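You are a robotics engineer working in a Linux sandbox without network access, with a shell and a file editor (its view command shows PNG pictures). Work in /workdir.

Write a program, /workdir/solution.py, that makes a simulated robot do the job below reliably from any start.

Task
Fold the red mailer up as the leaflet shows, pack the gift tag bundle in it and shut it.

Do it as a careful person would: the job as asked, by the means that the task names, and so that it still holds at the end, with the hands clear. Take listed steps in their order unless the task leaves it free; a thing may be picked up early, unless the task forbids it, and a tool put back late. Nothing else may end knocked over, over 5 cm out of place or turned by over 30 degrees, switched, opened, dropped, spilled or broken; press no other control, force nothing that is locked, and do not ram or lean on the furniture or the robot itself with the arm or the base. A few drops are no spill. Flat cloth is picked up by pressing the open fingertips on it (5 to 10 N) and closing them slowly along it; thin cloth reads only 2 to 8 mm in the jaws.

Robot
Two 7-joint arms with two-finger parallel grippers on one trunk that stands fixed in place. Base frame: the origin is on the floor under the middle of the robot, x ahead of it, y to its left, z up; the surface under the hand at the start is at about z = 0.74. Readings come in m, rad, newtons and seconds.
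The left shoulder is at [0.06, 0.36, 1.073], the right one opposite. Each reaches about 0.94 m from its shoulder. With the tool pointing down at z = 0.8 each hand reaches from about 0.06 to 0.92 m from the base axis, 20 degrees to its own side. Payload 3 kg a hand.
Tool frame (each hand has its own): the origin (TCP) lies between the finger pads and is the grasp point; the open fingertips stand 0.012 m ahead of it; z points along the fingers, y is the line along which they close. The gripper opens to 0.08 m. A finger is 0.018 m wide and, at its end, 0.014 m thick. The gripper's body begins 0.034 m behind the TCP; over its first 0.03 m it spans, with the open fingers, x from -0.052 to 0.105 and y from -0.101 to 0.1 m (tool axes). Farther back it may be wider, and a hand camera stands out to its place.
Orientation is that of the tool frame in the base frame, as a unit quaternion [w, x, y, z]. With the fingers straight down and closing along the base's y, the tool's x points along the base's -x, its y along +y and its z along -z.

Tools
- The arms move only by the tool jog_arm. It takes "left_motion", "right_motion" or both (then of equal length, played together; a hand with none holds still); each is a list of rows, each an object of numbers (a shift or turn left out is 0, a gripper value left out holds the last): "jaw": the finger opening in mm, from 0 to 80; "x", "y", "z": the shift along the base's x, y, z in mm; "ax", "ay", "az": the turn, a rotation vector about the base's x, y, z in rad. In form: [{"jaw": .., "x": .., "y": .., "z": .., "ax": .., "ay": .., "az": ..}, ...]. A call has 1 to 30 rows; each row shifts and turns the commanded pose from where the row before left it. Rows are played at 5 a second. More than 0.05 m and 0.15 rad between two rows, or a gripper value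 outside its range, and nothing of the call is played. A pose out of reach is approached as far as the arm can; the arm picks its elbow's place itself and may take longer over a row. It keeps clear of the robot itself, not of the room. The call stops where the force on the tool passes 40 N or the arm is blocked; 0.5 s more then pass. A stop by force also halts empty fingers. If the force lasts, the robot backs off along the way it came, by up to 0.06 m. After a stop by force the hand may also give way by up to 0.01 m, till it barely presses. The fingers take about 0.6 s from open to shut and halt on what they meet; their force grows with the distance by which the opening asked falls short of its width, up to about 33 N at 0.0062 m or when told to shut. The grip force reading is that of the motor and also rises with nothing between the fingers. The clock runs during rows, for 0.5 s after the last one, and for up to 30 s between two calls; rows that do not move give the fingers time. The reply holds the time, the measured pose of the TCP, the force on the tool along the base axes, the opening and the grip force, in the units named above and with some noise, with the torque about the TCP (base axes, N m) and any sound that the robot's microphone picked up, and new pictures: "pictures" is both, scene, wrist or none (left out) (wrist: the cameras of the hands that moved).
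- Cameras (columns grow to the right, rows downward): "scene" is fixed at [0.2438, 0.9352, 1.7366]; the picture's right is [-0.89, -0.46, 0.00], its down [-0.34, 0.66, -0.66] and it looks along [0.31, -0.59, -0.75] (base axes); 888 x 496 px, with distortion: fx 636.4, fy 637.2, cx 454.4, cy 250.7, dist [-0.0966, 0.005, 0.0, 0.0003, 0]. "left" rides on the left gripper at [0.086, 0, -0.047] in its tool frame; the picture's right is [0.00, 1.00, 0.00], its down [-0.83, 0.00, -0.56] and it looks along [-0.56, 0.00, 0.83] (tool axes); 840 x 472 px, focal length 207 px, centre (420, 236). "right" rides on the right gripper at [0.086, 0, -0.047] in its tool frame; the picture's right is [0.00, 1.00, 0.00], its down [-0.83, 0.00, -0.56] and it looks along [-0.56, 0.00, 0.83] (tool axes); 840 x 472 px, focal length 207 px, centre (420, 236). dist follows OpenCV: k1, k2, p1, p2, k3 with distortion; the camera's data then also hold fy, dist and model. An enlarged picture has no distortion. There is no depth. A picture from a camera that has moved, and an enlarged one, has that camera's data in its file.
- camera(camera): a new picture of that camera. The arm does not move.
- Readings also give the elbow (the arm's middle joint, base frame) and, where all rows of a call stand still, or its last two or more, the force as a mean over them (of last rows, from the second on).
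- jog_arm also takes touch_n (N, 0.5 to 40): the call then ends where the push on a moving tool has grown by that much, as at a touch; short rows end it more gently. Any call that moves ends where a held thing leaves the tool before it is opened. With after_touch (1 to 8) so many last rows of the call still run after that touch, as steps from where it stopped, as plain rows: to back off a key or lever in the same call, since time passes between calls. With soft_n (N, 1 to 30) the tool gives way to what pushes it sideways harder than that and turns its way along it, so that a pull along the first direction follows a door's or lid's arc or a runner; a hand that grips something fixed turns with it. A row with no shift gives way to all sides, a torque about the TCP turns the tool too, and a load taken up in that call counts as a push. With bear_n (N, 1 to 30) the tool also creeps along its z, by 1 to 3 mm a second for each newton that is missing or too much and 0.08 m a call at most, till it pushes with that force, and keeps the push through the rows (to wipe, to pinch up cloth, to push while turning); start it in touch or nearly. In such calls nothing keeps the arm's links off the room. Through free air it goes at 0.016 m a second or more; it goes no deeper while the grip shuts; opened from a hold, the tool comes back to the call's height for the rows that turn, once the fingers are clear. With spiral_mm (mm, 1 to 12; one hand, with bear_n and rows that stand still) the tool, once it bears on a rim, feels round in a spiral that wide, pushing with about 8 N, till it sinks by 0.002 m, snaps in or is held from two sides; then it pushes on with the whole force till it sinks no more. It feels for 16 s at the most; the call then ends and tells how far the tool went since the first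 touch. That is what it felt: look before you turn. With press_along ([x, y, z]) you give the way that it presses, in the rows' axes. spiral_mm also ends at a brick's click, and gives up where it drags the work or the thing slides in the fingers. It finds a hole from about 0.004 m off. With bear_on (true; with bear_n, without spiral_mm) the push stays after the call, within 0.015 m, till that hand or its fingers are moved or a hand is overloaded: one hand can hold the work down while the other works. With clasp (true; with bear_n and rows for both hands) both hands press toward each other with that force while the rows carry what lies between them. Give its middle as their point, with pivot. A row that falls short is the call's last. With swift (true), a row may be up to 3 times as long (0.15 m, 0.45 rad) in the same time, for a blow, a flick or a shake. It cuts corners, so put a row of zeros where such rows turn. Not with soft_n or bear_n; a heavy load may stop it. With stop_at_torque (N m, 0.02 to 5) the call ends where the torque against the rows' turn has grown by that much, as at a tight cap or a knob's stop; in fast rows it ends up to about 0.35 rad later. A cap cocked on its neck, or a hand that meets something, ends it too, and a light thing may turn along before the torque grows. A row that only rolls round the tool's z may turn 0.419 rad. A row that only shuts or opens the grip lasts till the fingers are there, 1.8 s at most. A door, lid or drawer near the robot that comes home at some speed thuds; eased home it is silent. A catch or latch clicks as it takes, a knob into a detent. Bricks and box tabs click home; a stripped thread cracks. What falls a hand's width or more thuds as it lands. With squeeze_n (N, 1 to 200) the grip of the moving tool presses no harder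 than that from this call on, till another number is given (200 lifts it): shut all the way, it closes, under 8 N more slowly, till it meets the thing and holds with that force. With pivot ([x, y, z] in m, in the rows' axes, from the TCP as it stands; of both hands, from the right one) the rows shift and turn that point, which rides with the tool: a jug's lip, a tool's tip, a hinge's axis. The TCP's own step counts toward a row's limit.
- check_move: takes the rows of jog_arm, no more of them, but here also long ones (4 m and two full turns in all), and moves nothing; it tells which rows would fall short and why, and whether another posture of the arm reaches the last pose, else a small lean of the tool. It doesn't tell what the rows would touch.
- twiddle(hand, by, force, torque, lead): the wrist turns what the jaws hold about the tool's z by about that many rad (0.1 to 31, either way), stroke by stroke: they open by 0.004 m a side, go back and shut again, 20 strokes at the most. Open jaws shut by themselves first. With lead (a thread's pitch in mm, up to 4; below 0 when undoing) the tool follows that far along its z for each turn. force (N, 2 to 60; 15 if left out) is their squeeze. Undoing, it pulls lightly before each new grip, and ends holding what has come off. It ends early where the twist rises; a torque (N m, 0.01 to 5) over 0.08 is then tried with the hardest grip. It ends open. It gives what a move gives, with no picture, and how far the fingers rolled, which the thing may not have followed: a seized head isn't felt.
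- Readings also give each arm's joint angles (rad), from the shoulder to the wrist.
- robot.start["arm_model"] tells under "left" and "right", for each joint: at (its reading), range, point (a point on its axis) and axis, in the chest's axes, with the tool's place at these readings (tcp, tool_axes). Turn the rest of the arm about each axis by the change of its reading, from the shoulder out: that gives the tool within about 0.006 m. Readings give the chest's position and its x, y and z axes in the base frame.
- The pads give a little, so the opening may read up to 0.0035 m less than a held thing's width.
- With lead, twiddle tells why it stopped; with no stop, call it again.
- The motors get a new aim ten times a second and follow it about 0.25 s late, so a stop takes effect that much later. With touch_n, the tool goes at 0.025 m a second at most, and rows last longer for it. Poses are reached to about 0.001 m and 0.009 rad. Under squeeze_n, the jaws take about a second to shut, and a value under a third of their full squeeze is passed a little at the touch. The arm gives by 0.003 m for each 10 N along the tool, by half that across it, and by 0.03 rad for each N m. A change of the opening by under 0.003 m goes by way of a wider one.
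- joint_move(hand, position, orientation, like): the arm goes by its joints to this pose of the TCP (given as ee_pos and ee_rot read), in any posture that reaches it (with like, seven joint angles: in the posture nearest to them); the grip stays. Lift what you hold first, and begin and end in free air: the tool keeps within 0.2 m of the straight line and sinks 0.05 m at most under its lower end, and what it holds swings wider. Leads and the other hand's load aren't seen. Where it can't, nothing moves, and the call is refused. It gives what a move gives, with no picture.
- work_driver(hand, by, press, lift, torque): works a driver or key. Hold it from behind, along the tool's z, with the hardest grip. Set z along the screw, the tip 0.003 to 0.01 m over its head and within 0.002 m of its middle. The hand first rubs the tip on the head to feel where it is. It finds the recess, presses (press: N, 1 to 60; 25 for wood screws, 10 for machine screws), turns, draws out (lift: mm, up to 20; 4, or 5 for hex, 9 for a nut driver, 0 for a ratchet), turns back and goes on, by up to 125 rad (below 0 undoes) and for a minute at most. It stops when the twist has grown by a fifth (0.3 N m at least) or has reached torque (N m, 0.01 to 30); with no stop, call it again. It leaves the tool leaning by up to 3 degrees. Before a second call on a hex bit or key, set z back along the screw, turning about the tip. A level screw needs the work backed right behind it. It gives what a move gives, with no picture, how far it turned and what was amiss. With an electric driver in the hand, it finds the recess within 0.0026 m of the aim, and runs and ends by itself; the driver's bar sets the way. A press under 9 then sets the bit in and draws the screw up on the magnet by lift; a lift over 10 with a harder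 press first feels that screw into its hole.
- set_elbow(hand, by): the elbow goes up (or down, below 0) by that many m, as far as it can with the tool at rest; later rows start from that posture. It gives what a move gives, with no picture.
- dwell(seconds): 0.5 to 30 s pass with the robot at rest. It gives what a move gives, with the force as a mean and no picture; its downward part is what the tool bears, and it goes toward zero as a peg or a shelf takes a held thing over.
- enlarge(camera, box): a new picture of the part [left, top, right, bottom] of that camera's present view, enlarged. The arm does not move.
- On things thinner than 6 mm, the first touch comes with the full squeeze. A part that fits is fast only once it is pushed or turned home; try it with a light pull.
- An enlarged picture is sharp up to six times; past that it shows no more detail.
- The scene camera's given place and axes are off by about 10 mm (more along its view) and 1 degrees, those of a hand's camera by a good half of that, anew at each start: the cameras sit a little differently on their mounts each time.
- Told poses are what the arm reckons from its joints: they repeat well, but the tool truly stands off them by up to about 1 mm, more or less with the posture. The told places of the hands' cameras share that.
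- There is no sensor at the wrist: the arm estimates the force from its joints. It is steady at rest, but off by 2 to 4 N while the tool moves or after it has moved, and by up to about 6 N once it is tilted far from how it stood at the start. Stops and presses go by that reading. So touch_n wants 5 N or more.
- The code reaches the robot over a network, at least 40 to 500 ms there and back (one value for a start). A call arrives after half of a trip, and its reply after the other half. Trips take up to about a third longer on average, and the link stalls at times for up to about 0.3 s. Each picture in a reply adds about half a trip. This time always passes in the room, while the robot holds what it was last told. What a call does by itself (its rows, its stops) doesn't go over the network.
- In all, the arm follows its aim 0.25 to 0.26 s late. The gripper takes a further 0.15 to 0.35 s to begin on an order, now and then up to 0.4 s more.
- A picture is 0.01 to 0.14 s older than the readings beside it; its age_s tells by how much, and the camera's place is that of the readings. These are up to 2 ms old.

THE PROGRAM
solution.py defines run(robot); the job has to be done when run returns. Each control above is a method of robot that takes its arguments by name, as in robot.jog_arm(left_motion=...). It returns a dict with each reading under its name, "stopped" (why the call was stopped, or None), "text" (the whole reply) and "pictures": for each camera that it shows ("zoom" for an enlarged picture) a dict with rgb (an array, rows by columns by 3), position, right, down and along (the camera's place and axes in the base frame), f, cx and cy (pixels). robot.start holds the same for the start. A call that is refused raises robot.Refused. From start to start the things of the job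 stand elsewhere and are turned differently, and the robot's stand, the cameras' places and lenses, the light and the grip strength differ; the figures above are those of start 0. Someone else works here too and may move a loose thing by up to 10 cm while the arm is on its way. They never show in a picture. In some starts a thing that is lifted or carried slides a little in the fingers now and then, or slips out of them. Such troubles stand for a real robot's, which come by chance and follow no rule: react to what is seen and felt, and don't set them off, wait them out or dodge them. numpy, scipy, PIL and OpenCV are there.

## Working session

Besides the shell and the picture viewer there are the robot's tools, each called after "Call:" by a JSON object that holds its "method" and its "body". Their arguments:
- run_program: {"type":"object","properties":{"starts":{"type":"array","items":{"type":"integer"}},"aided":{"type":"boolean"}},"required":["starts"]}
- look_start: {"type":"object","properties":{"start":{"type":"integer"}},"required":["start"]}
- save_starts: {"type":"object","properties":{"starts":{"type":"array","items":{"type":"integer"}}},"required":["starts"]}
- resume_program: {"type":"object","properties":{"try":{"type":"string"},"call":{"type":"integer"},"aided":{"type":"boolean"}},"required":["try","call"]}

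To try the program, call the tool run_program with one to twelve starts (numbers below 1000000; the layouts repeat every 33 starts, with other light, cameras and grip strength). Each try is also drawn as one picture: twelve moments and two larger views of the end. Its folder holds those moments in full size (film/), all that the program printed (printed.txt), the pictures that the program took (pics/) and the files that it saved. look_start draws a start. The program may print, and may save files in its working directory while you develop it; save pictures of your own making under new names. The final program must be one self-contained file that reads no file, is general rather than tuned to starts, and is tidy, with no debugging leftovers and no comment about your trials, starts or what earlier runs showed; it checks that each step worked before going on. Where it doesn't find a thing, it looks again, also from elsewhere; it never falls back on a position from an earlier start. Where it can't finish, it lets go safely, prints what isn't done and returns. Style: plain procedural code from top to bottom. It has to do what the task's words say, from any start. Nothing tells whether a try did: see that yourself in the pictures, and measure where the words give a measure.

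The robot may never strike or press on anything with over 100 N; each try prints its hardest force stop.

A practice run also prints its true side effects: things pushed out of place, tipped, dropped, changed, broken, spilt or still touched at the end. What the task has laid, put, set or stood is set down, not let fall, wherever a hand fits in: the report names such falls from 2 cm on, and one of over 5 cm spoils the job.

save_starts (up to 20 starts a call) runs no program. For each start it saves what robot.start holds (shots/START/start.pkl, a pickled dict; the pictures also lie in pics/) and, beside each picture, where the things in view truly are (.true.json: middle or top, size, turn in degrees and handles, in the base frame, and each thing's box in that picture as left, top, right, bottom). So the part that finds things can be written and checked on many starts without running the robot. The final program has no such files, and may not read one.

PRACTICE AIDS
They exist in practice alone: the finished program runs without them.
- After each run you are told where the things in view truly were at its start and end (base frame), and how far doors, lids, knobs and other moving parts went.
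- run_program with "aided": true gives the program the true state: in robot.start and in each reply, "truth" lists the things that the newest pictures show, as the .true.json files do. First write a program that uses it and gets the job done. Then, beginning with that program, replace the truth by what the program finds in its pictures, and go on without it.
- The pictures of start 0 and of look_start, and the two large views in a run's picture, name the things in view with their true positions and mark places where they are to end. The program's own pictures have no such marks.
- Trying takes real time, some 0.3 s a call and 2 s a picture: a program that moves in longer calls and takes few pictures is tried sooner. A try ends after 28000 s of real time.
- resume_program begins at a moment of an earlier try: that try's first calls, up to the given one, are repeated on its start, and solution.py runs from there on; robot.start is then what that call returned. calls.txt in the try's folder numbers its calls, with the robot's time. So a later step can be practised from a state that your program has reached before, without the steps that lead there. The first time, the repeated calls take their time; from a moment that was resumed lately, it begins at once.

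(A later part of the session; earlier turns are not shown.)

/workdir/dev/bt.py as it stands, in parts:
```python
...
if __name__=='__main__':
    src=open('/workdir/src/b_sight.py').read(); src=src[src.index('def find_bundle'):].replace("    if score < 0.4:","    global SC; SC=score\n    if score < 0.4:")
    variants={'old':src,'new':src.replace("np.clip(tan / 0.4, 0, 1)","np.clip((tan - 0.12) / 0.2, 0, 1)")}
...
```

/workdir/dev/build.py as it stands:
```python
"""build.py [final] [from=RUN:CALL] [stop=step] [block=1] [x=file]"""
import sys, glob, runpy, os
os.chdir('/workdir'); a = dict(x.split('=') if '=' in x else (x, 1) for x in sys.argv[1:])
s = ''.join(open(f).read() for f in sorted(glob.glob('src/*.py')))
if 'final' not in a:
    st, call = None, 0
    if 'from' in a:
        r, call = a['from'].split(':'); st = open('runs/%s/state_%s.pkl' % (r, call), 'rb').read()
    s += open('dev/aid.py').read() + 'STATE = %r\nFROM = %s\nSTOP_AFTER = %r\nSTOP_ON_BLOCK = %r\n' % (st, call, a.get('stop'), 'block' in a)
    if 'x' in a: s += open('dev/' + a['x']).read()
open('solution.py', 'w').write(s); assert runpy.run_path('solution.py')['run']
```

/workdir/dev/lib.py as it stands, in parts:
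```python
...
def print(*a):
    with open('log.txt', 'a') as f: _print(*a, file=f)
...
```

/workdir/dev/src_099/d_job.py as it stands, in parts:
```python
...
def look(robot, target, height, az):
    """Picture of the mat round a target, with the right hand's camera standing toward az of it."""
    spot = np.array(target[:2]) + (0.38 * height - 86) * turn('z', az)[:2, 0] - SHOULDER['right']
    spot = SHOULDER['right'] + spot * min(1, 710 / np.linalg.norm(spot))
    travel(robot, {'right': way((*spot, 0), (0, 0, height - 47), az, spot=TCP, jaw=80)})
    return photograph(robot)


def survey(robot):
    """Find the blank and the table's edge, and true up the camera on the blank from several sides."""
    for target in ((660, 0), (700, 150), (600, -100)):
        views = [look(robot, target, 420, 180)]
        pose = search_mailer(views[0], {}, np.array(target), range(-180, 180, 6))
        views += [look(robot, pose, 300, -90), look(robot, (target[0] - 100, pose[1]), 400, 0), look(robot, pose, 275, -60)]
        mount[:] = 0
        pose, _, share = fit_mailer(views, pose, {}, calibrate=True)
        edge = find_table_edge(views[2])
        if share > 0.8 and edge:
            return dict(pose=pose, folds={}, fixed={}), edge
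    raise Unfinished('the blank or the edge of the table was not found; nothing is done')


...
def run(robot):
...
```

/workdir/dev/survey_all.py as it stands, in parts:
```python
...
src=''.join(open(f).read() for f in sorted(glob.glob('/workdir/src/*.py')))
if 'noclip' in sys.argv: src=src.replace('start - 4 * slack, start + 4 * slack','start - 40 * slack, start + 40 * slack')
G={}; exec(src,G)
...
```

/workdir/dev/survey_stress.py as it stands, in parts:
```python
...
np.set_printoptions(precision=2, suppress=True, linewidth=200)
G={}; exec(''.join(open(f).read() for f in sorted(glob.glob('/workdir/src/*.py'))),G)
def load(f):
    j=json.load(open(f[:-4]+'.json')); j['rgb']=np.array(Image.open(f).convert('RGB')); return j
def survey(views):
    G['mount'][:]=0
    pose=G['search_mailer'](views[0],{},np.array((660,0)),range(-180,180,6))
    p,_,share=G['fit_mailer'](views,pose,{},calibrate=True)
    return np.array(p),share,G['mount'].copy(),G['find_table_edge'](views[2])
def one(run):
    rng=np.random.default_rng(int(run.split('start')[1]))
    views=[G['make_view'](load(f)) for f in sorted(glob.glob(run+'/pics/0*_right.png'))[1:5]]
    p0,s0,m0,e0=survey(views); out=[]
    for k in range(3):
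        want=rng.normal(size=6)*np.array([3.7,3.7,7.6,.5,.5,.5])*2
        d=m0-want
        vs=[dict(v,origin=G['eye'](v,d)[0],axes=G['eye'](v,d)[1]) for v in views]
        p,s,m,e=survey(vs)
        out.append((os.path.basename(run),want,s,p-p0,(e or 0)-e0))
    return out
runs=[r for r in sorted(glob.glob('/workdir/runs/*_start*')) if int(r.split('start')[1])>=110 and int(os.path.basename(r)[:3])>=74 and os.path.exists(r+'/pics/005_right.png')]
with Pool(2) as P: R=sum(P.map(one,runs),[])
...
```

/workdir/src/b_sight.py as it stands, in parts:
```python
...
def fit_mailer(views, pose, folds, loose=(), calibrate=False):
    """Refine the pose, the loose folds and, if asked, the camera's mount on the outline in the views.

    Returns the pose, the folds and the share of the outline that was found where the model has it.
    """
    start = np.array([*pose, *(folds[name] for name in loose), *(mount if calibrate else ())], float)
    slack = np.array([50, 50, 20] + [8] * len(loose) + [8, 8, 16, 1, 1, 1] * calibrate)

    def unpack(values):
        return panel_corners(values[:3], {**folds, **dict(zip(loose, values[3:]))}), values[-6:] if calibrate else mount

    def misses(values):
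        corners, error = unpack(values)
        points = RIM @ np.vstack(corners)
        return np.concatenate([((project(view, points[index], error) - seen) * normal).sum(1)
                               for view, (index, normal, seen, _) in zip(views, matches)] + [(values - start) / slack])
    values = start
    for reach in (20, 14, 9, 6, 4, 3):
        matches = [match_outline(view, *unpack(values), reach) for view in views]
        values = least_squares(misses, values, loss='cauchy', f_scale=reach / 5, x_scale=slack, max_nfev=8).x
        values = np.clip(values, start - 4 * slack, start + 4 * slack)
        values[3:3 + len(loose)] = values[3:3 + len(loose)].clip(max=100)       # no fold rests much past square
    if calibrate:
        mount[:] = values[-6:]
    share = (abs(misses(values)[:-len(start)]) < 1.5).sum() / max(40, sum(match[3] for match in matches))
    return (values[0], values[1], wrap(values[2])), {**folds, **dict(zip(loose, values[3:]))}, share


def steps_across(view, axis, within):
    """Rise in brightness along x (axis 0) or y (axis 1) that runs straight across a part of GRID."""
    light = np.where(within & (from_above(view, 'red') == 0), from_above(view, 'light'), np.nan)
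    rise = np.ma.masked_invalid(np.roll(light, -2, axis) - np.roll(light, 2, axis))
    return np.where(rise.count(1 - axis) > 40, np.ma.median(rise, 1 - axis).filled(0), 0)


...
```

```bash
cd /workdir && sed -i "s/os.path.exists(r+'\/pics\/005_right.png')/len(glob.glob(r+'\/pics\/0*_right.png'))>8/" dev/survey_stress.py && OMP_NUM_THREADS=1 python dev/survey_stress.py; ls runs/080_start151/pics | head -30; head -14 runs/080_start151/calls.txt
```

```text
306 bad 10 largest errors tried [21.23 20.45 40.09  2.81  2.53  3.23]
074_start113 [11.79  3.9  -0.9  -2.24  0.99  2.45] 0.2773809523809524 [-13.13 -24.76  -2.58] 10.379844252681039
075_start125 [-18.57 -20.07  -3.    -0.42  -0.85  -0.55] 0.3300970873786408 [13.63 29.45  2.77] -348.81310381578675
080_start151 [-14.69  -8.39 -17.18   1.27  -1.65   1.01] 0.3381014304291287 [32.84 19.26  1.51] -390.4611603018228
080_start151 [ 0.97 -1.49  7.05 -1.68  0.14  1.07] 1.0 [ 0.03 -0.11  0.62] -390.4611603018228
080_start151 [ 8.66 -3.79 10.29  0.79 -0.42  0.33] 1.0 [ 0.03 -0.1   0.54] -390.4611603018228
092_start161 [14.24  9.21 20.59 -0.27 -1.17 -0.8 ] 0.9912935323383084 [ 0.26 -0.11 -0.87] -444.48175960409753
092_start161 [ 1.32 10.86 14.31  0.63  0.94  0.41] 0.9925373134328358 [ 0.24 -0.11 -0.81] -444.48175960409753
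092_start161 [ 1.54  5.51 29.3  -0.59  1.14 -0.46] 0.9912935323383084 [ 0.26 -0.11 -0.89] -444.48175960409753
099_start217 [-2.74  6.47 -3.7  -0.04 -0.84  1.64] 0.9974905897114178 [ 0.04 -0.18  1.07] -390.4110726042131
100_start204 [-2.99  8.18  6.94  1.74  0.93 -0.76] 0.9935316946959897 [ 0.04 -0.28 -0.4 ] -443.00841629544277
000_left.json
000_left.png
000_right.json
000_right.png
000_scene.json
000_scene.png
005_right.json
005_right.png
008_right.json
008_right.png
010_right.json
010_right.png
013_right.json
013_right.png
015_right.json
015_right.png
018_right.json
018_right.png
037_right.json
037_right.png
039_right.json
039_right.png
057_right.json
057_right.png
060_right.json
060_right.png
099_right.json
099_right.png
116_right.json
116_right.png
1 3.2 s jog_arm
2 5.2 s joint_move
3 7.7 s jog_arm
4 7.9 s camera
5 11.2 s jog_arm
6 11.4 s camera
7 14.6 s jog_arm
8 14.7 s camera
9 17.3 s jog_arm
10 17.5 s camera
11 21.5 s jog_arm
12 21.6 s camera
13 24.1 s jog_arm
14 24.3 s camera
```

```bash
cd /workdir && python - <<'E'
import pickle
L=pickle.load(open('dev/layouts.pkl','rb')); print(type(L), L[15], L[19])
E
ls shots | head -50 | tr '\n' ' '; python - <<'E'
import json,glob
f=glob.glob('/workdir/shots/15/pics/*scene*.true.json')[0]
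j=json.load(open(f)); t=j['things'] if isinstance(j,dict) else j
print([x for x in t if x['name']=='red mailer'])
E
```

```text
<class 'dict'> {'box': array([595.00772399,  51.91660208, -16.98020284]), 'bundle': array([ 664., -204.,  751.,   82.]), 'edge': None} {'box': array([594.28560995,   7.75967904, -14.44228534]), 'bundle': array([ 626., -174.,  751.,   -8.]), 'edge': None}
0 1 10 11 12 13 14 15 16 17 18 19 2 20 21 22 23 24 25 26 27 28 29 3 30 31 32 4 5 6 7 8 9 [{'name': 'red mailer', 'centre': [0.595, 0.052, 0.741], 'size': [0.171, 0.107, 0.002], 'yaw': -17.0, 'tilt': 0, 'foot_top_z': [0.74, 0.742], 'box': [378, 225, 483, 319]}]
```

```bash
cd /workdir && cat > dev/survey_prior.py <<'E'
import sys, glob, json, os, re, pickle, numpy as np, cv2
from PIL import Image
from multiprocessing import Pool
cv2.setNumThreads(1)
np.set_printoptions(precision=2, suppress=True, linewidth=200)
src=''.join(open(f).read() for f in sorted(glob.glob('/workdir/src/*.py')))
L=pickle.load(open('/workdir/dev/layouts.pkl','rb'))
def load(f):
    j=json.load(open(f[:-4]+'.json')); j['rgb']=np.array(Image.open(f).convert('RGB')); return j
V={}
for name,pr in (('weak','8, 8, 16, 1, 1, 1'),('old','4, 4, 4, .5, .5, .5'),('tight','1, 1, 2, .12, .12, .12'),('mid','2, 2, 4, .25, .25, .25')):
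    G={}; exec(src.replace('8, 8, 16, 1, 1, 1',pr).replace('start - 4 * slack, start + 4 * slack','start - 40 * slack, start + 40 * slack'),G); V[name]=G
def one(run):
    n=int(run.split('start')[1]); out={}
    views=[V['old']['make_view'](load(f)) for f in sorted(glob.glob(run+'/pics/0*_right.png'))[1:5]]
    for name,G in V.items():
        G['mount'][:]=0
        pose=G['search_mailer'](views[0],{},np.array((660,0)),range(-180,180,6))
        p,_,share=G['fit_mailer'](views,pose,{},calibrate=True)
        e=G['find_table_edge'](views[2]) or 0
        rise=G['steps_across'](views[2],0,(G['GRID'][0] < G['eye'](views[2])[0][0] + 30) & (abs(G['GRID'][1] - 50) < 400)).max()
        d=np.array(p)-L[n%33]['box']; d[2]=G['wrap'](d[2])
        out[name]=[*d,share,e-(round((e-397)/50)*50+397),rise]
    return os.path.basename(run),out
runs=[r for r in sorted(glob.glob('/workdir/runs/*_start*')) if int(r.split('start')[1])>=110 and int(os.path.basename(r)[:3])>=74 and len(glob.glob(r+'/pics/0*_right.png'))>8]
with Pool(2) as P: R=P.map(one,runs)
for name in V:
    A=np.array([r[1][name] for r in R]); print(name,'mean',A.mean(0),'sd',A.std(0),'min',A.min(0),'max',A.max(0))
for r in sorted(R,key=lambda r:r[1]['old'][5])[:10]: print(r[0],*(np.array(r[1][k]) for k in ('old','mid','tight')))
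E
OMP_NUM_THREADS=1 python dev/survey_prior.py
```

```text
weak mean [ 0.01  0.15  0.03  0.99 -0.18  0.97] sd [0.84 0.94 0.54 0.01 1.8  0.23] min [-1.74 -2.09 -1.82  0.94 -6.59  0.26] max [2.32 2.24 2.04 1.   3.13 1.41]
old mean [-0.    0.16  0.05  0.99 -0.09  0.98] sd [0.84 0.94 0.48 0.01 1.68 0.22] min [-1.76 -2.09 -1.83  0.94 -6.    0.3 ] max [2.31 2.4  1.79 1.   3.13 1.41]
tight mean [-0.03  0.19  0.04  0.99  0.    0.99] sd [0.84 0.96 0.43 0.01 1.62 0.21] min [-1.81 -2.09 -1.94  0.94 -4.93  0.29] max [2.32 2.81 1.23 1.   3.21 1.41]
mid mean [-0.02  0.17  0.06  0.99 -0.06  0.99] sd [0.83 0.96 0.46 0.01 1.71 0.22] min [-1.79 -2.09 -1.87  0.94 -6.09  0.28] max [2.32 2.64 1.81 1.   3.13 1.41]
080_start151 [-0.95  1.62  1.79  1.   -6.    0.3 ] [-0.94  1.61  1.81  1.   -6.09  0.28] [-1.02  1.83  0.57  1.   -0.92  0.73]
100_start204 [ 0.05 -0.36 -1.77  0.99 -4.07  0.3 ] [ 0.05 -0.4  -1.83  0.99 -4.31  0.29] [ 0.06 -0.4  -1.82  1.   -4.32  0.29]
093_start171 [ 0.05 -0.36 -1.83  1.   -4.48  0.37] [ 0.06 -0.39 -1.87  1.   -4.76  0.34] [ 0.08 -0.44 -1.94  1.   -4.93  0.29]
099_start217 [-0.67 -1.19  1.71  1.   -4.62  0.5 ] [-0.69 -1.11  1.3   0.99 -3.27  0.69] [-0.72 -0.91  0.18  0.99 -1.69  0.92]
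093_start172 [ 1.5   0.06  0.73  0.99 -0.34  0.59] [ 1.48  0.07  0.64  0.99 -0.12  0.62] [ 1.48  0.06  0.62  0.99 -0.04  0.63]
096_start185 [-0.45 -0.94  1.25  1.   -2.63  0.63] [-0.46 -0.94  1.24  1.   -2.63  0.64] [-0.47 -0.94  1.23  1.   -2.61  0.64]
075_start124 [-0.69  0.39 -0.    0.99  0.19  0.66] [-0.7   0.4   0.01  0.99  0.19  0.66] [-0.72  0.4   0.03  0.99  0.21  0.66]
100_start213 [ 0.43 -0.79  0.24  1.    0.08  0.69] [ 0.43 -0.79  0.26  1.    0.02  0.69] [ 0.42 -0.79  0.28  1.   -0.04  0.69]
074_start114 [-0.51  1.87  0.93  1.    0.26  0.72] [-0.5   1.87  0.89  1.    0.32  0.74] [-0.5   1.87  0.88  1.    0.32  0.74]
093_start178 [-0.46  0.91 -0.    0.99  0.5   0.76] [-0.47  0.92  0.    0.99  0.52  0.76] [-0.46  0.93 -0.    0.99  0.56  0.76]
```

```bash
cd /workdir && python - <<'E'
import re
p='src/b_sight.py'; s=open(p).read()
s=s.replace('[8, 8, 16, 1, 1, 1] * calibrate','[6, 6, 12, 0.7, 0.7, 0.7] * calibrate'); open(p,'w').write(s)
p='src/d_job.py'; s=open(p).read()
old='''    """Find the blank and the table's edge, and true up the camera on the blank from several sides."""'''
new='''    """Find the blank and the table's edge, and true up the camera on the blank from several sides.

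    One view is off centre, which tells a turn of the camera from a turn of the blank.
    """'''
assert old in s; s=s.replace(old,new)
old='''        views += [look(robot, pose, 300, -90), look(robot, (target[0] - 100, pose[1]), 400, 0), look(robot, pose, 275, -60)]'''
new='''        views += [look(robot, (pose[0] - 150, pose[1]), 300, -90), look(robot, (target[0] - 100, pose[1]), 400, 0), look(robot, pose, 275, -60)]'''
assert old in s; s=s.replace(old,new); open(p,'w').write(s)
E
python dev/build.py stop=raise_front_wall
```

```text
(no output)
```

Call:
{"method": "run_program", "body": {"starts": [213,204,151,200,209,185], "aided": true}}

```text
start 213: the program ran to its end; ended at 159 s after 81 calls; force stops 0; side effects: none; picture: runs/101_start213/film.png
truly, at the start (base frame, m): red mailer middle [0.595, 0.052, 0.741], turned -17.0 degrees; gift tag bundle middle [0.664, -0.204, 0.751], turned 82.0 degrees; red mailer inside top [0.596, 0.056, 0.742], turned -17.0 degrees; red mailer left back ear middle [0.515, 0.156, 0.741], turned to 0.0 degrees (shut 90.0, open 0.0); red mailer left lid wing middle [0.549, 0.231, 0.741], turned to 0.0 degrees (shut 90.0, open 0.0); red mailer left outer wall middle [0.489, 0.084, 0.741], turned to -0.0 degrees (shut 90.0, open 0.0); red mailer left wall top middle [0.463, 0.092, 0.741], turned to 0.0 degrees (shut 90.0, open 0.0); red mailer back wall middle [0.618, 0.127, 0.741], turned to -0.0 degrees (shut 90.0, open 0.0); red mailer left inner wall middle [0.437, 0.1, 0.741], turned to 0.0 degrees (shut 90.0, open 0.0); red mailer lid middle [0.64, 0.201, 0.741], turned to -0.0 degrees (shut 90.0, open 0.0); red mailer front wall middle [0.572, -0.023, 0.741], turned to 0.0 degrees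 (shut 90.0, open 0.0); red mailer right front ear middle [0.675, -0.053, 0.741], turned to -0.0 degrees (shut 90.0, open 0.0); red mailer tuck flap middle [0.662, 0.272, 0.741], turned to -0.0 degrees (shut 90.0, open 0.0); red mailer left front ear middle [0.471, 0.009, 0.741], turned to -0.0 degrees (shut 90.0, open 0.0); red mailer right lid wing middle [0.733, 0.175, 0.741], turned to 0.0 degrees (shut 90.0, open 0.0); red mailer right back ear middle [0.719, 0.094, 0.741], turned to 0.0 degrees (shut 90.0, open 0.0)
truly, at the end (base frame, m): red mailer middle [0.452, 0.138, 0.741], turned -88.0 degrees; gift tag bundle middle [0.458, -0.246, 0.751], turned 0.0 degrees; red mailer inside top [0.456, 0.138, 0.742], turned -88.0 degrees; brush tree middle [0.612, 0.735, 0.78], turned -90.0 degrees; brush tree middle [0.697, 0.725, 0.78], turned -90.0 degrees; lamp post middle [0.517, 0.755, 0.778], turned -90.0 degrees; red mailer left inner wall middle [0.447, 0.303, 0.741], turned to -0.0 degrees (shut 90.0, open 0.0); red mailer left lid wing middle [0.607, 0.239, 0.741], turned to 0.3 degrees (shut 90.0, open 0.0); red mailer left back ear middle [0.526, 0.247, 0.741], turned to 1.2 degrees (shut 90.0, open 0.0); red mailer left wall top middle [0.448, 0.276, 0.741], turned to -0.0 degrees (shut 90.0, open 0.0); red mailer left outer wall middle [0.449, 0.249, 0.741], turned to 0.1 degrees (shut 90.0, open 0.0); little snowman middle [0.497, 0.845, 0.77], turned -90.0 degrees; ribbed rest middle [0.602, -0.675, 0.746], turned 0.0 degrees; red mailer left front ear middle [0.382, 0.238, 0.765], turned to -37.2 degrees (shut 90.0, open 0.0); red mailer right inner wall middle [0.457, -0.027, 0.741], turned to 0.1 degrees (shut 90.0, open 0.0)
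truly, parts that move: red mailer left back ear turns from 90 (shut) to 0 (open) degrees: 0 at the start, 0 to 1.3 on the way, 1.2 at the end; red mailer left lid wing turns from 90 (shut) to 0 (open) degrees: 0 at the start, 0 to 0.3 on the way, 0.3 at the end; red mailer left outer wall turns from 90 (shut) to 0 (open) degrees: -0 at the start, -0 to 0.4 on the way, 0.1 at the end; red mailer left wall top turns from 90 (shut) to 0 (open) degrees: 0 at the start, 0 to 0 on the way, -0 at the end; red mailer back wall turns from 90 (shut) to 0 (open) degrees: -0 at the start, -0 to -0 on the way, 0 at the end; red mailer left inner wall turns from 90 (shut) to 0 (open) degrees: 0 at the start, 0 to 0 on the way, -0 at the end; red mailer lid turns from 90 (shut) to 0 (open) degrees: -0 at the start, -0 to 0.1 on the way, 0 at the end; red mailer front wall turns from 90 (shut) to 0 (open) degrees: 0 at the start, 0 to 161.5 on the way, 91.2 at the end
Not done: folding, packing, shutting (dev halt).

start 204: the program ran to its end; ended at 200 s after 108 calls; force stops 0; side effects: none; picture: runs/101_start204/film.png
truly, at the start (base frame, m): red mailer middle [0.65, 0.033, 0.741], turned -12.0 degrees; gift tag bundle middle [0.719, -0.18, 0.751], turned 89.0 degrees; red mailer inside top [0.651, 0.037, 0.742], turned -12.0 degrees; red mailer left lid wing middle [0.588, 0.208, 0.741], turned to 0.0 degrees (shut 90.0, open 0.0); red mailer left back ear middle [0.561, 0.13, 0.741], turned to 0.0 degrees (shut 90.0, open 0.0); red mailer left inner wall middle [0.488, 0.067, 0.741], turned to 0.0 degrees (shut 90.0, open 0.0); red mailer left wall top middle [0.514, 0.061, 0.741], turned to 0.0 degrees (shut 90.0, open 0.0); red mailer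 lid middle [0.681, 0.186, 0.741], turned to -0.0 degrees (shut 90.0, open 0.0); red mailer left outer wall middle [0.541, 0.056, 0.741], turned to -0.0 degrees (shut 90.0, open 0.0); red mailer tuck flap middle [0.697, 0.259, 0.741], turned to -0.0 degrees (shut 90.0, open 0.0); red mailer back wall middle [0.666, 0.11, 0.741], turned to -0.0 degrees (shut 90.0, open 0.0); red mailer left front ear middle [0.53, -0.02, 0.741], turned to -0.0 degrees (shut 90.0, open 0.0); red mailer right lid wing middle [0.776, 0.169, 0.741], turned to 0.0 degrees (shut 90.0, open 0.0); red mailer right back ear middle [0.77, 0.087, 0.741], turned to 0.0 degrees (shut 90.0, open 0.0); red mailer front wall middle [0.634, -0.043, 0.741], turned to 0.0 degrees (shut 90.0, open 0.0); red mailer right outer wall middle [0.759, 0.011, 0.741], turned to -0.0 degrees (shut 90.0, open 0.0)
truly, at the end (base frame, m): red mailer middle [0.501, 0.113, 0.741], turned -89.0 degrees; gift tag bundle middle [0.506, -0.245, 0.751], turned -178.0 degrees; red mailer inside top [0.505, 0.113, 0.742], turned -89.0 degrees; brush tree middle [0.662, 0.735, 0.78], turned -90.0 degrees; lamp post middle [0.567, 0.755, 0.778], turned -90.0 degrees; brush tree middle [0.747, 0.725, 0.78], turned -90.0 degrees; reindeer hind leg middle [0.652, -0.59, 0.754], turned -90.0 degrees; red mailer left inner wall middle [0.497, 0.278, 0.741], turned to -0.0 degrees (shut 90.0, open 0.0); red mailer left wall top middle [0.498, 0.251, 0.741], turned to -0.0 degrees (shut 90.0, open 0.0); red mailer left back ear middle [0.575, 0.222, 0.741], turned to 0.7 degrees (shut 90.0, open 0.0); red mailer right inner wall middle [0.505, -0.052, 0.741], turned to -0.0 degrees (shut 90.0, open 0.0); red mailer left lid wing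 middle [0.657, 0.213, 0.741], turned to 0.2 degrees (shut 90.0, open 0.0); little snowman middle [0.547, 0.845, 0.77], turned -90.0 degrees; red mailer left outer wall middle [0.498, 0.224, 0.741], turned to 0.0 degrees (shut 90.0, open 0.0); red mailer right wall top middle [0.505, -0.025, 0.741], turned to 0.2 degrees (shut 90.0, open 0.0); red mailer left front ear middle [0.433, 0.215, 0.764], turned to -31.8 degrees (shut 90.0, open 0.0)
truly, parts that move: red mailer left lid wing turns from 90 (shut) to 0 (open) degrees: 0 at the start, 0 to 0.2 on the way, 0.2 at the end; red mailer left back ear turns from 90 (shut) to 0 (open) degrees: 0 at the start, 0 to 1.6 on the way, 0.7 at the end; red mailer left inner wall turns from 90 (shut) to 0 (open) degrees: 0 at the start, 0 to 0 on the way, -0 at the end; red mailer left wall top turns from 90 (shut) to 0 (open) degrees: 0 at the start, 0 to 0 on the way, -0 at the end; red mailer lid turns from 90 (shut) to 0 (open) degrees: -0 at the start, -0 to 0.1 on the way, 0 at the end; red mailer left outer wall turns from 90 (shut) to 0 (open) degrees: -0 at the start, -0 to 0.3 on the way, 0 at the end; red mailer tuck flap turns from 90 (shut) to 0 (open) degrees: -0 at the start, -0 to -0 on the way, 0 at the end; red mailer back wall turns from 90 (shut) to 0 (open) degrees: -0 at the start, -0.1 to -0 on the way, 0 at the end
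Not done: folding, packing, shutting (dev halt).

start 151: the program ran to its end; ended at 186 s after 94 calls; force stops 0; side effects: none; picture: runs/101_start151/film.png
truly, at the start (base frame, m): red mailer middle [0.594, 0.008, 0.741], turned -14.0 degrees; gift tag bundle middle [0.626, -0.174, 0.751], turned -8.0 degrees; red mailer inside top [0.595, 0.012, 0.742], turned -14.0 degrees; red mailer left lid wing middle [0.541, 0.185, 0.741], turned to 0.0 degrees (shut 90.0, open 0.0); red mailer left back ear middle [0.51, 0.109, 0.741], turned to 0.0 degrees (shut 90.0, open 0.0); red mailer lid middle [0.633, 0.159, 0.741], turned to -0.0 degrees (shut 90.0, open 0.0); red mailer back wall middle [0.614, 0.084, 0.741], turned to -0.0 degrees (shut 90.0, open 0.0); red mailer left outer wall middle [0.487, 0.035, 0.741], turned to -0.0 degrees (shut 90.0, open 0.0); red mailer left wall top middle [0.46, 0.042, 0.741], turned to 0.0 degrees (shut 90.0, open 0.0); red mailer left inner wall middle [0.434, 0.049, 0.741], turned to 0.0 degrees (shut 90.0, open 0.0); red mailer tuck flap middle [0.652, 0.231, 0.741], turned to -0.0 degrees (shut 90.0, open 0.0); red mailer right front ear middle [0.678, -0.093, 0.741], turned to -0.0 degrees (shut 90.0, open 0.0); red mailer front wall middle [0.575, -0.068, 0.741], turned to 0.0 degrees (shut 90.0, open 0.0); red mailer left front ear middle [0.472, -0.04, 0.741], turned to -0.0 degrees (shut 90.0, open 0.0); red mailer right lid wing middle [0.726, 0.137, 0.741], turned to 0.0 degrees (shut 90.0, open 0.0); red mailer right back ear middle [0.717, 0.056, 0.741], turned to 0.0 degrees (shut 90.0, open 0.0)
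truly, at the end (base frame, m): red mailer middle [0.452, 0.137, 0.741], turned -89.0 degrees; gift tag bundle middle [0.457, -0.246, 0.751], turned 0.0 degrees; red mailer inside top [0.456, 0.137, 0.742], turned -89.0 degrees; brush tree middle [0.612, 0.685, 0.78], turned -90.0 degrees; brush tree middle [0.697, 0.675, 0.78], turned -90.0 degrees; lamp post middle [0.517, 0.705, 0.778], turned -90.0 degrees; red mailer left inner wall middle [0.448, 0.302, 0.741], turned to -0.0 degrees (shut 90.0, open 0.0); little snowman middle [0.497, 0.795, 0.77], turned -90.0 degrees; red mailer left lid wing middle [0.607, 0.236, 0.741], turned to 0.3 degrees (shut 90.0, open 0.0); red mailer left back ear middle [0.526, 0.245, 0.741], turned to 0.4 degrees (shut 90.0, open 0.0); red mailer left wall top middle [0.448, 0.275, 0.741], turned to -0.0 degrees (shut 90.0, open 0.0); reindeer hind leg middle [0.602, -0.639, 0.754], turned -90.0 degrees; red mailer left outer wall middle [0.449, 0.248, 0.741], turned to 0.0 degrees (shut 90.0, open 0.0); red mailer left front ear middle [0.383, 0.238, 0.764], turned to -33.1 degrees (shut 90.0, open 0.0); red mailer right inner wall middle [0.455, -0.028, 0.741], turned to 0.1 degrees (shut 90.0, open 0.0)
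truly, parts that move: red mailer left lid wing turns from 90 (shut) to 0 (open) degrees: 0 at the start, 0 to 0.3 on the way, 0.3 at the end; red mailer left back ear turns from 90 (shut) to 0 (open) degrees: 0 at the start, 0 to 1.1 on the way, 0.4 at the end; red mailer lid turns from 90 (shut) to 0 (open) degrees: -0 at the start, -0 to 0.2 on the way, 0 at the end; red mailer back wall turns from 90 (shut) to 0 (open) degrees: -0 at the start, -0.3 to -0 on the way, 0 at the end; red mailer left outer wall turns from 90 (shut) to 0 (open) degrees: -0 at the start, -0 to 0.3 on the way, 0 at the end; red mailer left wall top turns from 90 (shut) to 0 (open) degrees: 0 at the start, 0 to 0 on the way, -0 at the end; red mailer left inner wall turns from 90 (shut) to 0 (open) degrees: 0 at the start, 0 to 0 on the way, -0 at the end; red mailer tuck flap turns from 90 (shut) to 0 (open) degrees: -0 at the start, -0 to -0 on the way, -0 at the end
Not done: folding, packing, shutting (dev halt).

start 200: the program ran to its end; ended at 227 s after 123 calls; force stops 3, the hardest at 40 N; side effects: none; picture: runs/101_start200/film.png
truly, at the start (base frame, m): red mailer middle [0.529, 0.229, 0.741], turned 25.0 degrees; gift tag bundle middle [0.725, 0.016, 0.751], turned -122.0 degrees; red mailer inside top [0.528, 0.232, 0.742], turned 25.0 degrees; red mailer tuck flap middle [0.432, 0.437, 0.741], turned to 0.0 degrees (shut 90.0, open 0.0); red mailer lid middle [0.463, 0.37, 0.741], turned to -0.0 degrees (shut 90.0, open 0.0); red mailer left lid wing middle [0.375, 0.331, 0.741], turned to 0.0 degrees (shut 90.0, open 0.0); red mailer back wall middle [0.496, 0.3, 0.741], turned to -0.0 degrees (shut 90.0, open 0.0); red mailer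 right lid wing middle [0.549, 0.412, 0.741], turned to 0.0 degrees (shut 90.0, open 0.0); red mailer left back ear middle [0.4, 0.253, 0.741], turned to 0.0 degrees (shut 90.0, open 0.0); red mailer right back ear middle [0.593, 0.344, 0.741], turned to 0.0 degrees (shut 90.0, open 0.0); red mailer left outer wall middle [0.429, 0.182, 0.741], turned to -0.0 degrees (shut 90.0, open 0.0); red mailer left wall top middle [0.404, 0.17, 0.741], turned to -0.0 degrees (shut 90.0, open 0.0); red mailer left inner wall middle [0.38, 0.159, 0.741], turned to -0.0 degrees (shut 90.0, open 0.0); red mailer right outer wall middle [0.63, 0.276, 0.741], turned to -0.0 degrees (shut 90.0, open 0.0); red mailer right wall top middle [0.654, 0.287, 0.741], turned to 0.0 degrees (shut 90.0, open 0.0); red mailer right inner wall middle [0.679, 0.299, 0.741], turned to 0.0 degrees (shut 90.0, open 0.0)
truly, at the end (base frame, m): red mailer middle [0.462, 0.135, 0.741], turned -89.0 degrees; gift tag bundle middle [0.456, -0.247, 0.75], turned -180.0 degrees; red mailer inside top [0.466, 0.135, 0.742], turned -89.0 degrees; reindeer hind leg middle [0.602, -0.439, 0.754], turned -90.0 degrees; reindeer foreleg middle [0.602, -0.497, 0.754], turned -90.0 degrees; ribbed rest middle [0.602, -0.525, 0.746], turned 0.0 degrees; reindeer hind leg middle [0.602, -0.553, 0.754], turned -90.0 degrees; red mailer left inner wall middle [0.459, 0.3, 0.741], turned to 0.0 degrees (shut 90.0, open 0.0); red mailer left lid wing middle [0.618, 0.233, 0.741], turned to 0.0 degrees (shut 90.0, open 0.0); red mailer left back ear middle [0.537, 0.242, 0.741], turned to 0.1 degrees (shut 90.0, open 0.0); red mailer left wall top middle [0.459, 0.273, 0.741], turned to 0.0 degrees (shut 90.0, open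 0.0); red mailer left outer wall middle [0.46, 0.245, 0.741], turned to 0.0 degrees (shut 90.0, open 0.0); red mailer left front ear middle [0.393, 0.235, 0.765], turned to -35.7 degrees (shut 90.0, open 0.0); red mailer right inner wall middle [0.465, -0.031, 0.741], turned to 0.2 degrees (shut 90.0, open 0.0); brush tree middle [0.612, 0.885, 0.78], turned -90.0 degrees; brush tree middle [0.697, 0.875, 0.78], turned -90.0 degrees
truly, parts that move: red mailer tuck flap turns from 90 (shut) to 0 (open) degrees: 0 at the start, 0 to 0 on the way, 0 at the end; red mailer lid turns from 90 (shut) to 0 (open) degrees: -0 at the start, -0 to -0 on the way, 0 at the end; red mailer left lid wing turns from 90 (shut) to 0 (open) degrees: 0 at the start, 0 to 0 on the way, 0 at the end; red mailer back wall turns from 90 (shut) to 0 (open) degrees: -0 at the start, -0.1 to -0 on the way, 0 at the end; red mailer right lid wing turns from 90 (shut) to 0 (open) degrees: 0 at the start, 0 to 0.2 on the way, 0.2 at the end; red mailer left back ear turns from 90 (shut) to 0 (open) degrees: 0 at the start, 0 to 0.7 on the way, 0.1 at the end; red mailer right back ear turns from 90 (shut) to 0 (open) degrees: 0 at the start, 0 to 0.4 on the way, 0.4 at the end; red mailer left outer wall turns from 90 (shut) to 0 (open) degrees: -0 at the start, -0.1 to 0.4 on the way, 0 at the end
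Not done: folding, packing, shutting (dev halt).

start 209: the program ran to its end; ended at 183 s after 98 calls; force stops 1, the hardest at 40 N; side effects: none; picture: runs/101_start209/film.png
truly, at the start (base frame, m): red mailer middle [0.525, -0.088, 0.741], turned -20.0 degrees; gift tag bundle middle [0.628, -0.337, 0.751], turned -155.0 degrees; red mailer inside top [0.526, -0.084, 0.742], turned -20.0 degrees; red mailer right lid wing middle [0.669, 0.027, 0.741], turned to 0.0 degrees (shut 90.0, open 0.0); red mailer right back ear middle [0.651, -0.053, 0.741], turned to 0.0 degrees (shut 90.0, open 0.0); red mailer lid middle [0.579, 0.058, 0.741], turned to -0.0 degrees (shut 90.0, open 0.0); red mailer tuck flap middle [0.605, 0.128, 0.741], turned to -0.0 degrees (shut 90.0, open 0.0); red mailer back wall middle [0.552, -0.014, 0.741], turned to -0.0 degrees (shut 90.0, open 0.0); red mailer right outer wall middle [0.629, -0.127, 0.741], turned to -0.0 degrees (shut 90.0, open 0.0); red mailer right wall top middle [0.654, -0.136, 0.741], turned to 0.0 degrees (shut 90.0, open 0.0); leaflet middle [0.934, -0.033, 0.871], turned -91.0 degrees; red mailer right inner wall middle [0.679, -0.145, 0.741], turned to 0.0 degrees (shut 90.0, open 0.0); red mailer left lid wing middle [0.489, 0.093, 0.741], turned to 0.0 degrees (shut 90.0, open 0.0); red mailer front wall middle [0.497, -0.161, 0.741], turned to 0.0 degrees (shut 90.0, open 0.0); red mailer right front ear middle [0.598, -0.197, 0.741], turned to -0.0 degrees (shut 90.0, open 0.0); red mailer left back ear middle [0.451, 0.021, 0.741], turned to 0.0 degrees (shut 90.0, open 0.0)
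truly, at the end (base frame, m): red mailer middle [0.452, 0.137, 0.741], turned -89.0 degrees; gift tag bundle middle [0.458, -0.25, 0.751], turned 180.0 degrees; red mailer inside top [0.456, 0.137, 0.742], turned -89.0 degrees; brush tree middle [0.612, 0.685, 0.78], turned -90.0 degrees; brush tree middle [0.697, 0.675, 0.78], turned -90.0 degrees; lamp post middle [0.517, 0.705, 0.778], turned -90.0 degrees; red mailer left inner wall middle [0.449, 0.302, 0.741], turned to -0.0 degrees (shut 90.0, open 0.0); little snowman middle [0.497, 0.795, 0.77], turned -90.0 degrees; red mailer left lid wing middle [0.608, 0.236, 0.741], turned to 0.2 degrees (shut 90.0, open 0.0); red mailer left back ear middle [0.527, 0.245, 0.742], turned to 1.3 degrees (shut 90.0, open 0.0); red mailer left wall top middle [0.449, 0.275, 0.741], turned to -0.0 degrees (shut 90.0, open 0.0); red mailer left outer wall middle [0.45, 0.248, 0.741], turned to 0.0 degrees (shut 90.0, open 0.0); red mailer left front ear middle [0.384, 0.238, 0.764], turned to -32.8 degrees (shut 90.0, open 0.0); red mailer right inner wall middle [0.455, -0.028, 0.741], turned to 0.1 degrees (shut 90.0, open 0.0)
truly, parts that move: red mailer right lid wing turns from 90 (shut) to 0 (open) degrees: 0 at the start, 0 to 0 on the way, 0 at the end; red mailer right back ear turns from 90 (shut) to 0 (open) degrees: 0 at the start, 0 to 0 on the way, 0 at the end; red mailer lid turns from 90 (shut) to 0 (open) degrees: -0 at the start, -0 to 0.1 on the way, 0 at the end; red mailer tuck flap turns from 90 (shut) to 0 (open) degrees: -0 at the start, -0 to -0 on the way, -0 at the end; red mailer back wall turns from 90 (shut) to 0 (open) degrees: -0 at the start, -0.1 to -0 on the way, -0 at the end; red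 mailer right outer wall turns from 90 (shut) to 0 (open) degrees: -0 at the start, -0 to 0.3 on the way, 0 at the end; red mailer right wall top turns from 90 (shut) to 0 (open) degrees: 0 at the start, 0 to 0 on the way, 0 at the end; red mailer right inner wall turns from 90 (shut) to 0 (open) degrees: 0 at the start, -0.1 to 0.1 on the way, 0.1 at the end
Not done: folding, packing, shutting (dev halt).

start 185: the program ran to its end; ended at 155 s after 84 calls; force stops 0; side effects: none; picture: runs/101_start185/film.png
truly, at the start (base frame, m): red mailer middle [0.618, -0.087, 0.741], turned -16.0 degrees; gift tag bundle middle [0.629, -0.283, 0.751], turned -47.0 degrees; red mailer inside top [0.619, -0.083, 0.742], turned -16.0 degrees; red mailer left lid wing middle [0.57, 0.092, 0.741], turned to 0.0 degrees (shut 90.0, open 0.0); red mailer tuck flap middle [0.683, 0.134, 0.741], turned to -0.0 degrees (shut 90.0, open 0.0); red mailer lid middle [0.662, 0.063, 0.741], turned to -0.0 degrees (shut 90.0, open 0.0); red mailer left back ear middle [0.537, 0.017, 0.741], turned to 0.0 degrees (shut 90.0, open 0.0); red mailer back wall middle [0.64, -0.011, 0.741], turned to -0.0 degrees (shut 90.0, open 0.0); red mailer left front ear middle [0.494, -0.13, 0.741], turned to -0.0 degrees (shut 90.0, open 0.0); red mailer left outer wall middle [0.511, -0.055, 0.741], turned to -0.0 degrees (shut 90.0, open 0.0); red mailer left wall top middle [0.485, -0.048, 0.741], turned to 0.0 degrees (shut 90.0, open 0.0); red mailer front wall middle [0.596, -0.162, 0.741], turned to 0.0 degrees (shut 90.0, open 0.0); red mailer right lid wing middle [0.754, 0.038, 0.741], turned to 0.0 degrees (shut 90.0, open 0.0); red mailer left inner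 wall middle [0.459, -0.04, 0.741], turned to 0.0 degrees (shut 90.0, open 0.0); reindeer hind leg middle [0.602, -0.589, 0.754], turned -90.0 degrees; red mailer right back ear middle [0.742, -0.043, 0.741], turned to 0.0 degrees (shut 90.0, open 0.0)
truly, at the end (base frame, m): red mailer middle [0.451, 0.139, 0.741], turned -89.0 degrees; gift tag bundle middle [0.453, -0.245, 0.751], turned -2.0 degrees; red mailer inside top [0.455, 0.139, 0.742], turned -89.0 degrees; brush tree middle [0.612, 0.735, 0.78], turned -90.0 degrees; brush tree middle [0.697, 0.725, 0.78], turned -90.0 degrees; lamp post middle [0.517, 0.755, 0.778], turned -90.0 degrees; reindeer hind leg middle [0.602, -0.589, 0.754], turned -90.0 degrees; red mailer left inner wall middle [0.447, 0.304, 0.741], turned to -0.0 degrees (shut 90.0, open 0.0); red mailer left lid wing middle [0.606, 0.238, 0.741], turned to 0.3 degrees (shut 90.0, open 0.0); red mailer left back ear middle [0.525, 0.247, 0.741], turned to 0.9 degrees (shut 90.0, open 0.0); red mailer left wall top middle [0.448, 0.277, 0.741], turned to -0.0 degrees (shut 90.0, open 0.0); reindeer foreleg middle [0.602, -0.647, 0.754], turned -90.0 degrees; red mailer left outer wall middle [0.448, 0.25, 0.741], turned to 0.0 degrees (shut 90.0, open 0.0); little snowman middle [0.497, 0.845, 0.77], turned -90.0 degrees; red mailer left front ear middle [0.384, 0.242, 0.764], turned to -26.4 degrees (shut 90.0, open 0.0); ribbed rest middle [0.602, -0.675, 0.746], turned 0.0 degrees
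truly, parts that move: red mailer left lid wing turns from 90 (shut) to 0 (open) degrees: 0 at the start, 0 to 0.3 on the way, 0.3 at the end; red mailer tuck flap turns from 90 (shut) to 0 (open) degrees: -0 at the start, -0 to -0 on the way, -0 at the end; red mailer lid turns from 90 (shut) to 0 (open) degrees: -0 at the start, -0 to 0.1 on the way, 0.1 at the end; red mailer left back ear turns from 90 (shut) to 0 (open) degrees: 0 at the start, 0 to 1.5 on the way, 0.9 at the end; red mailer back wall turns from 90 (shut) to 0 (open) degrees: -0 at the start, -0 to -0 on the way, 0 at the end; red mailer left front ear turns from 90 (shut) to 0 (open) degrees: -0 at the start, -56.2 to 0.2 on the way, -26.4 at the end; red mailer left outer wall turns from 90 (shut) to 0 (open) degrees: -0 at the start, -0 to 0.3 on the way, 0 at the end; red mailer left wall top turns from 90 (shut) to 0 (open) degrees: 0 at the start, 0 to 0 on the way, -0 at the end
Not done: folding, packing, shutting (dev halt).
```

```bash
cd /workdir && for s in 213 204 151 185 200 209; do grep survey runs/101_start$s/log.txt | cut -c1-160; done; echo; for s in 200 209; do echo == $s; grep -B5 -A2 STOPPED runs/101_start$s/log.txt | cut -c1-230; done
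```

```text
* survey edge 397.2 mount [-2.7 2.4 22.0 -0.3 0.6 0.1] #10 t=17 [595.5 51.1 -16.8] sh1.00 err[-0.8 0.7 -0.2]  | 
* survey edge 446.9 mount [-6.8 -2.6 9.5 0.2 -0.0 -0.0] #9 t=13 [650.1 34.5 -11.5] sh1.00 err[0.2 -1.5 -0.5]  | 
* survey edge 396.8 mount [-8.4 0.6 -2.1 0.4 -0.0 -1.1] #10 t=17 [593.3 9.6 -14.0] sh1.00 err[1.0 -1.4 0.0]  | 
* survey edge 395.7 mount [0.1 -3.8 -18.0 -0.3 -0.1 -0.5] #10 t=17 [616.7 -87.8 -16.1] sh1.00 err[1.0 1.1 0.1]  | 
* survey edge 397.1 mount [0.3 -4.4 -3.5 1.0 -0.2 -0.0] #9 t=14 [529.1 228.3 25.0] sh1.00 err[0.2 0.7 -0.0]  | 
* survey edge 398.9 mount [-6.5 3.3 12.6 0.0 0.0 -0.1] #9 t=15 [524.5 -89.4 -20.2] sh1.00 err[-0.0 1.5 0.2]  | 

== 200
  slide_blank:17 #83 t=142 L[-148.2 69.1 0.7] f[-1 1 -0] w0.0 R[148.3 -68.7 1.3] f[0 0 0] w0.0 |  [1 1 1] y-0 t0
  slide_blank:17 #84 t=144 L[-135.4 85.1 0.6] f[-0 -0 0] w0.0 R[140.5 -94.5 0.8] f[-0 0 1] w0.0 |  [3 -2 1] y-6 t0
  slide_blank:17 #85 t=145 L[-119.8 98.6 2.1] f[-2 -1 1] w0.0 R[129.8 -118.3 0.9] f[-0 -0 -0] w0.0 |  [6 -5 1] y-14 t0
  slide_blank:17 #86 t=147 L[-101.2 109.6 1.0] f[-0 -2 -0] w0.0 R[116.0 -140.2 0.9] f[-0 1 2] w0.0 |  [10 -10 1] y-23 t0
  slide_blank:17 #87 t=149 L[-86.8 119.3 0.8] f[-4 3 1] R[105.0 -157.6 0.4] f[1 -2 0] w0.0 |  [13 -17 1] y-29 t0
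* STOPPED stopped in row 5 (left hand): the force on the tool passed its limit at 40 N (the readings [0.01 0.47 0.08 2.45 -0.15 0.23 0.24] [0.56 0.73 0.01 1.90 -0.01 0.52 0.57]
  slide_blank:17 #88 t=150 L[-82.7 117.2 0.4] f[-2 3 -1] R[99.4 -158.8 2.1] f[1 -1 1] w0.0 | rfe=2 [12 -16 1] y-30 t0
* STOPPED stopped in row 3 (left hand): the force on the tool passed its limit at 40 N (the readings [0.02 0.48 0.08 2.44 -0.15 0.23 0.24] [0.56 0.71 0.01 1.93 -0.01 0.50 0.57]
  slide_blank:17 #89 t=151 L[-81.3 118.2 0.4] f[-1 1 -1] R[99.3 -159.1 1.9] f[1 -1 2] w0.0 | rfe=2 [12 -16 1] y-31 t0
* STOPPED stopped in row 1 (left hand): the force on the tool passed its limit at 40 N (the readings [0.02 0.48 0.08 2.44 -0.15 0.23 0.24] [0.57 0.72 0.01 1.92 -0.01 0.51 0.58]
  slide_blank:17 #90 t=152 L[-81.3 118.1 0.3] f[-2 -0 3] R[99.5 -159.1 2.1] f[-0 1 1] w0.0 | rfe=2 [12 -16 1] y-31 t0
  slide_blank:17 #91 t=154 L[-62.2 128.5 0.6] f[-1 -1 -1] R[79.5 -169.3 1.9] f[1 1 1] w0.0 |  [12 -17 1] y-39 t0
== 209
  move_bundle:19 #36 t=60 R[-5.8 -171.8 110.0] f[1 -2 -2] |  [-0 2 1] y0 t0
* bundle #42 [458.0 -251.0 0.0] true [458 -250 751 0]
* seen #45 t=78 [524.8 -89.2 -20.2] sh0.98 err[-0.2 1.1 0.2]  | 
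  slide_blank:10 #47 t=82 L[-159.2 80.2 6.9] f[2 1 0] w0.0 R[159.1 -78.7 6.7] f[2 -0 -2] w0.0 |  [-0 1 1] y0 t0
  slide_blank:11 #48 t=85 L[-159.5 80.6 0.6] f[0 0 0] w0.0 R[159.5 -78.9 0.6] f[3 0 -2] |  [-0 1 1] y0 t0
* STOPPED stopped in row 7 (right hand): the force on the tool passed its limit at 40 N (the reading [0.54 0.48 0.15 2.45 -0.32 0.23 0.99] [0.39 0.70 -0.15 1.96 0.20 0.49 0.09]
  slide_blank:11 #49 t=86 L[-158.6 79.4 0.3] f[-1 2 5] w0.0 R[158.7 -78.7 0.6] f[4 1 2] |  [-0 1 1] y0 t0
  slide_blank:17 #50 t=87 L[-158.5 79.5 1.2] f[1 0 -0] w0.0 R[158.2 -79.4 2.3] f[3 -0 -2] |  [-0 1 1] y0 t0
```

```bash
cd /workdir && python dev/build.py final && diff solution.py dev/solution_099.py; cp solution.py dev/solution_102.py; cp -r src dev/src_102
```

```text
362c362
<     slack = np.array([50, 50, 20] + [8] * len(loose) + [6, 6, 12, 0.7, 0.7, 0.7] * calibrate)
---
>     slack = np.array([50, 50, 20] + [8] * len(loose) + [4, 4, 4, 0.5, 0.5, 0.5] * calibrate)
846,849c846
<     """Find the blank and the table's edge, and true up the camera on the blank from several sides.
< 
<     One view is off centre, which tells a turn of the camera from a turn of the blank.
<     """
---
>     """Find the blank and the table's edge, and true up the camera on the blank from several sides."""
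853c850
<         views += [look(robot, (pose[0] - 150, pose[1]), 300, -90), look(robot, (target[0] - 100, pose[1]), 400, 0), look(robot, pose, 275, -60)]
---
>         views += [look(robot, pose, 300, -90), look(robot, (target[0] - 100, pose[1]), 400, 0), look(robot, pose, 275, -60)]
```

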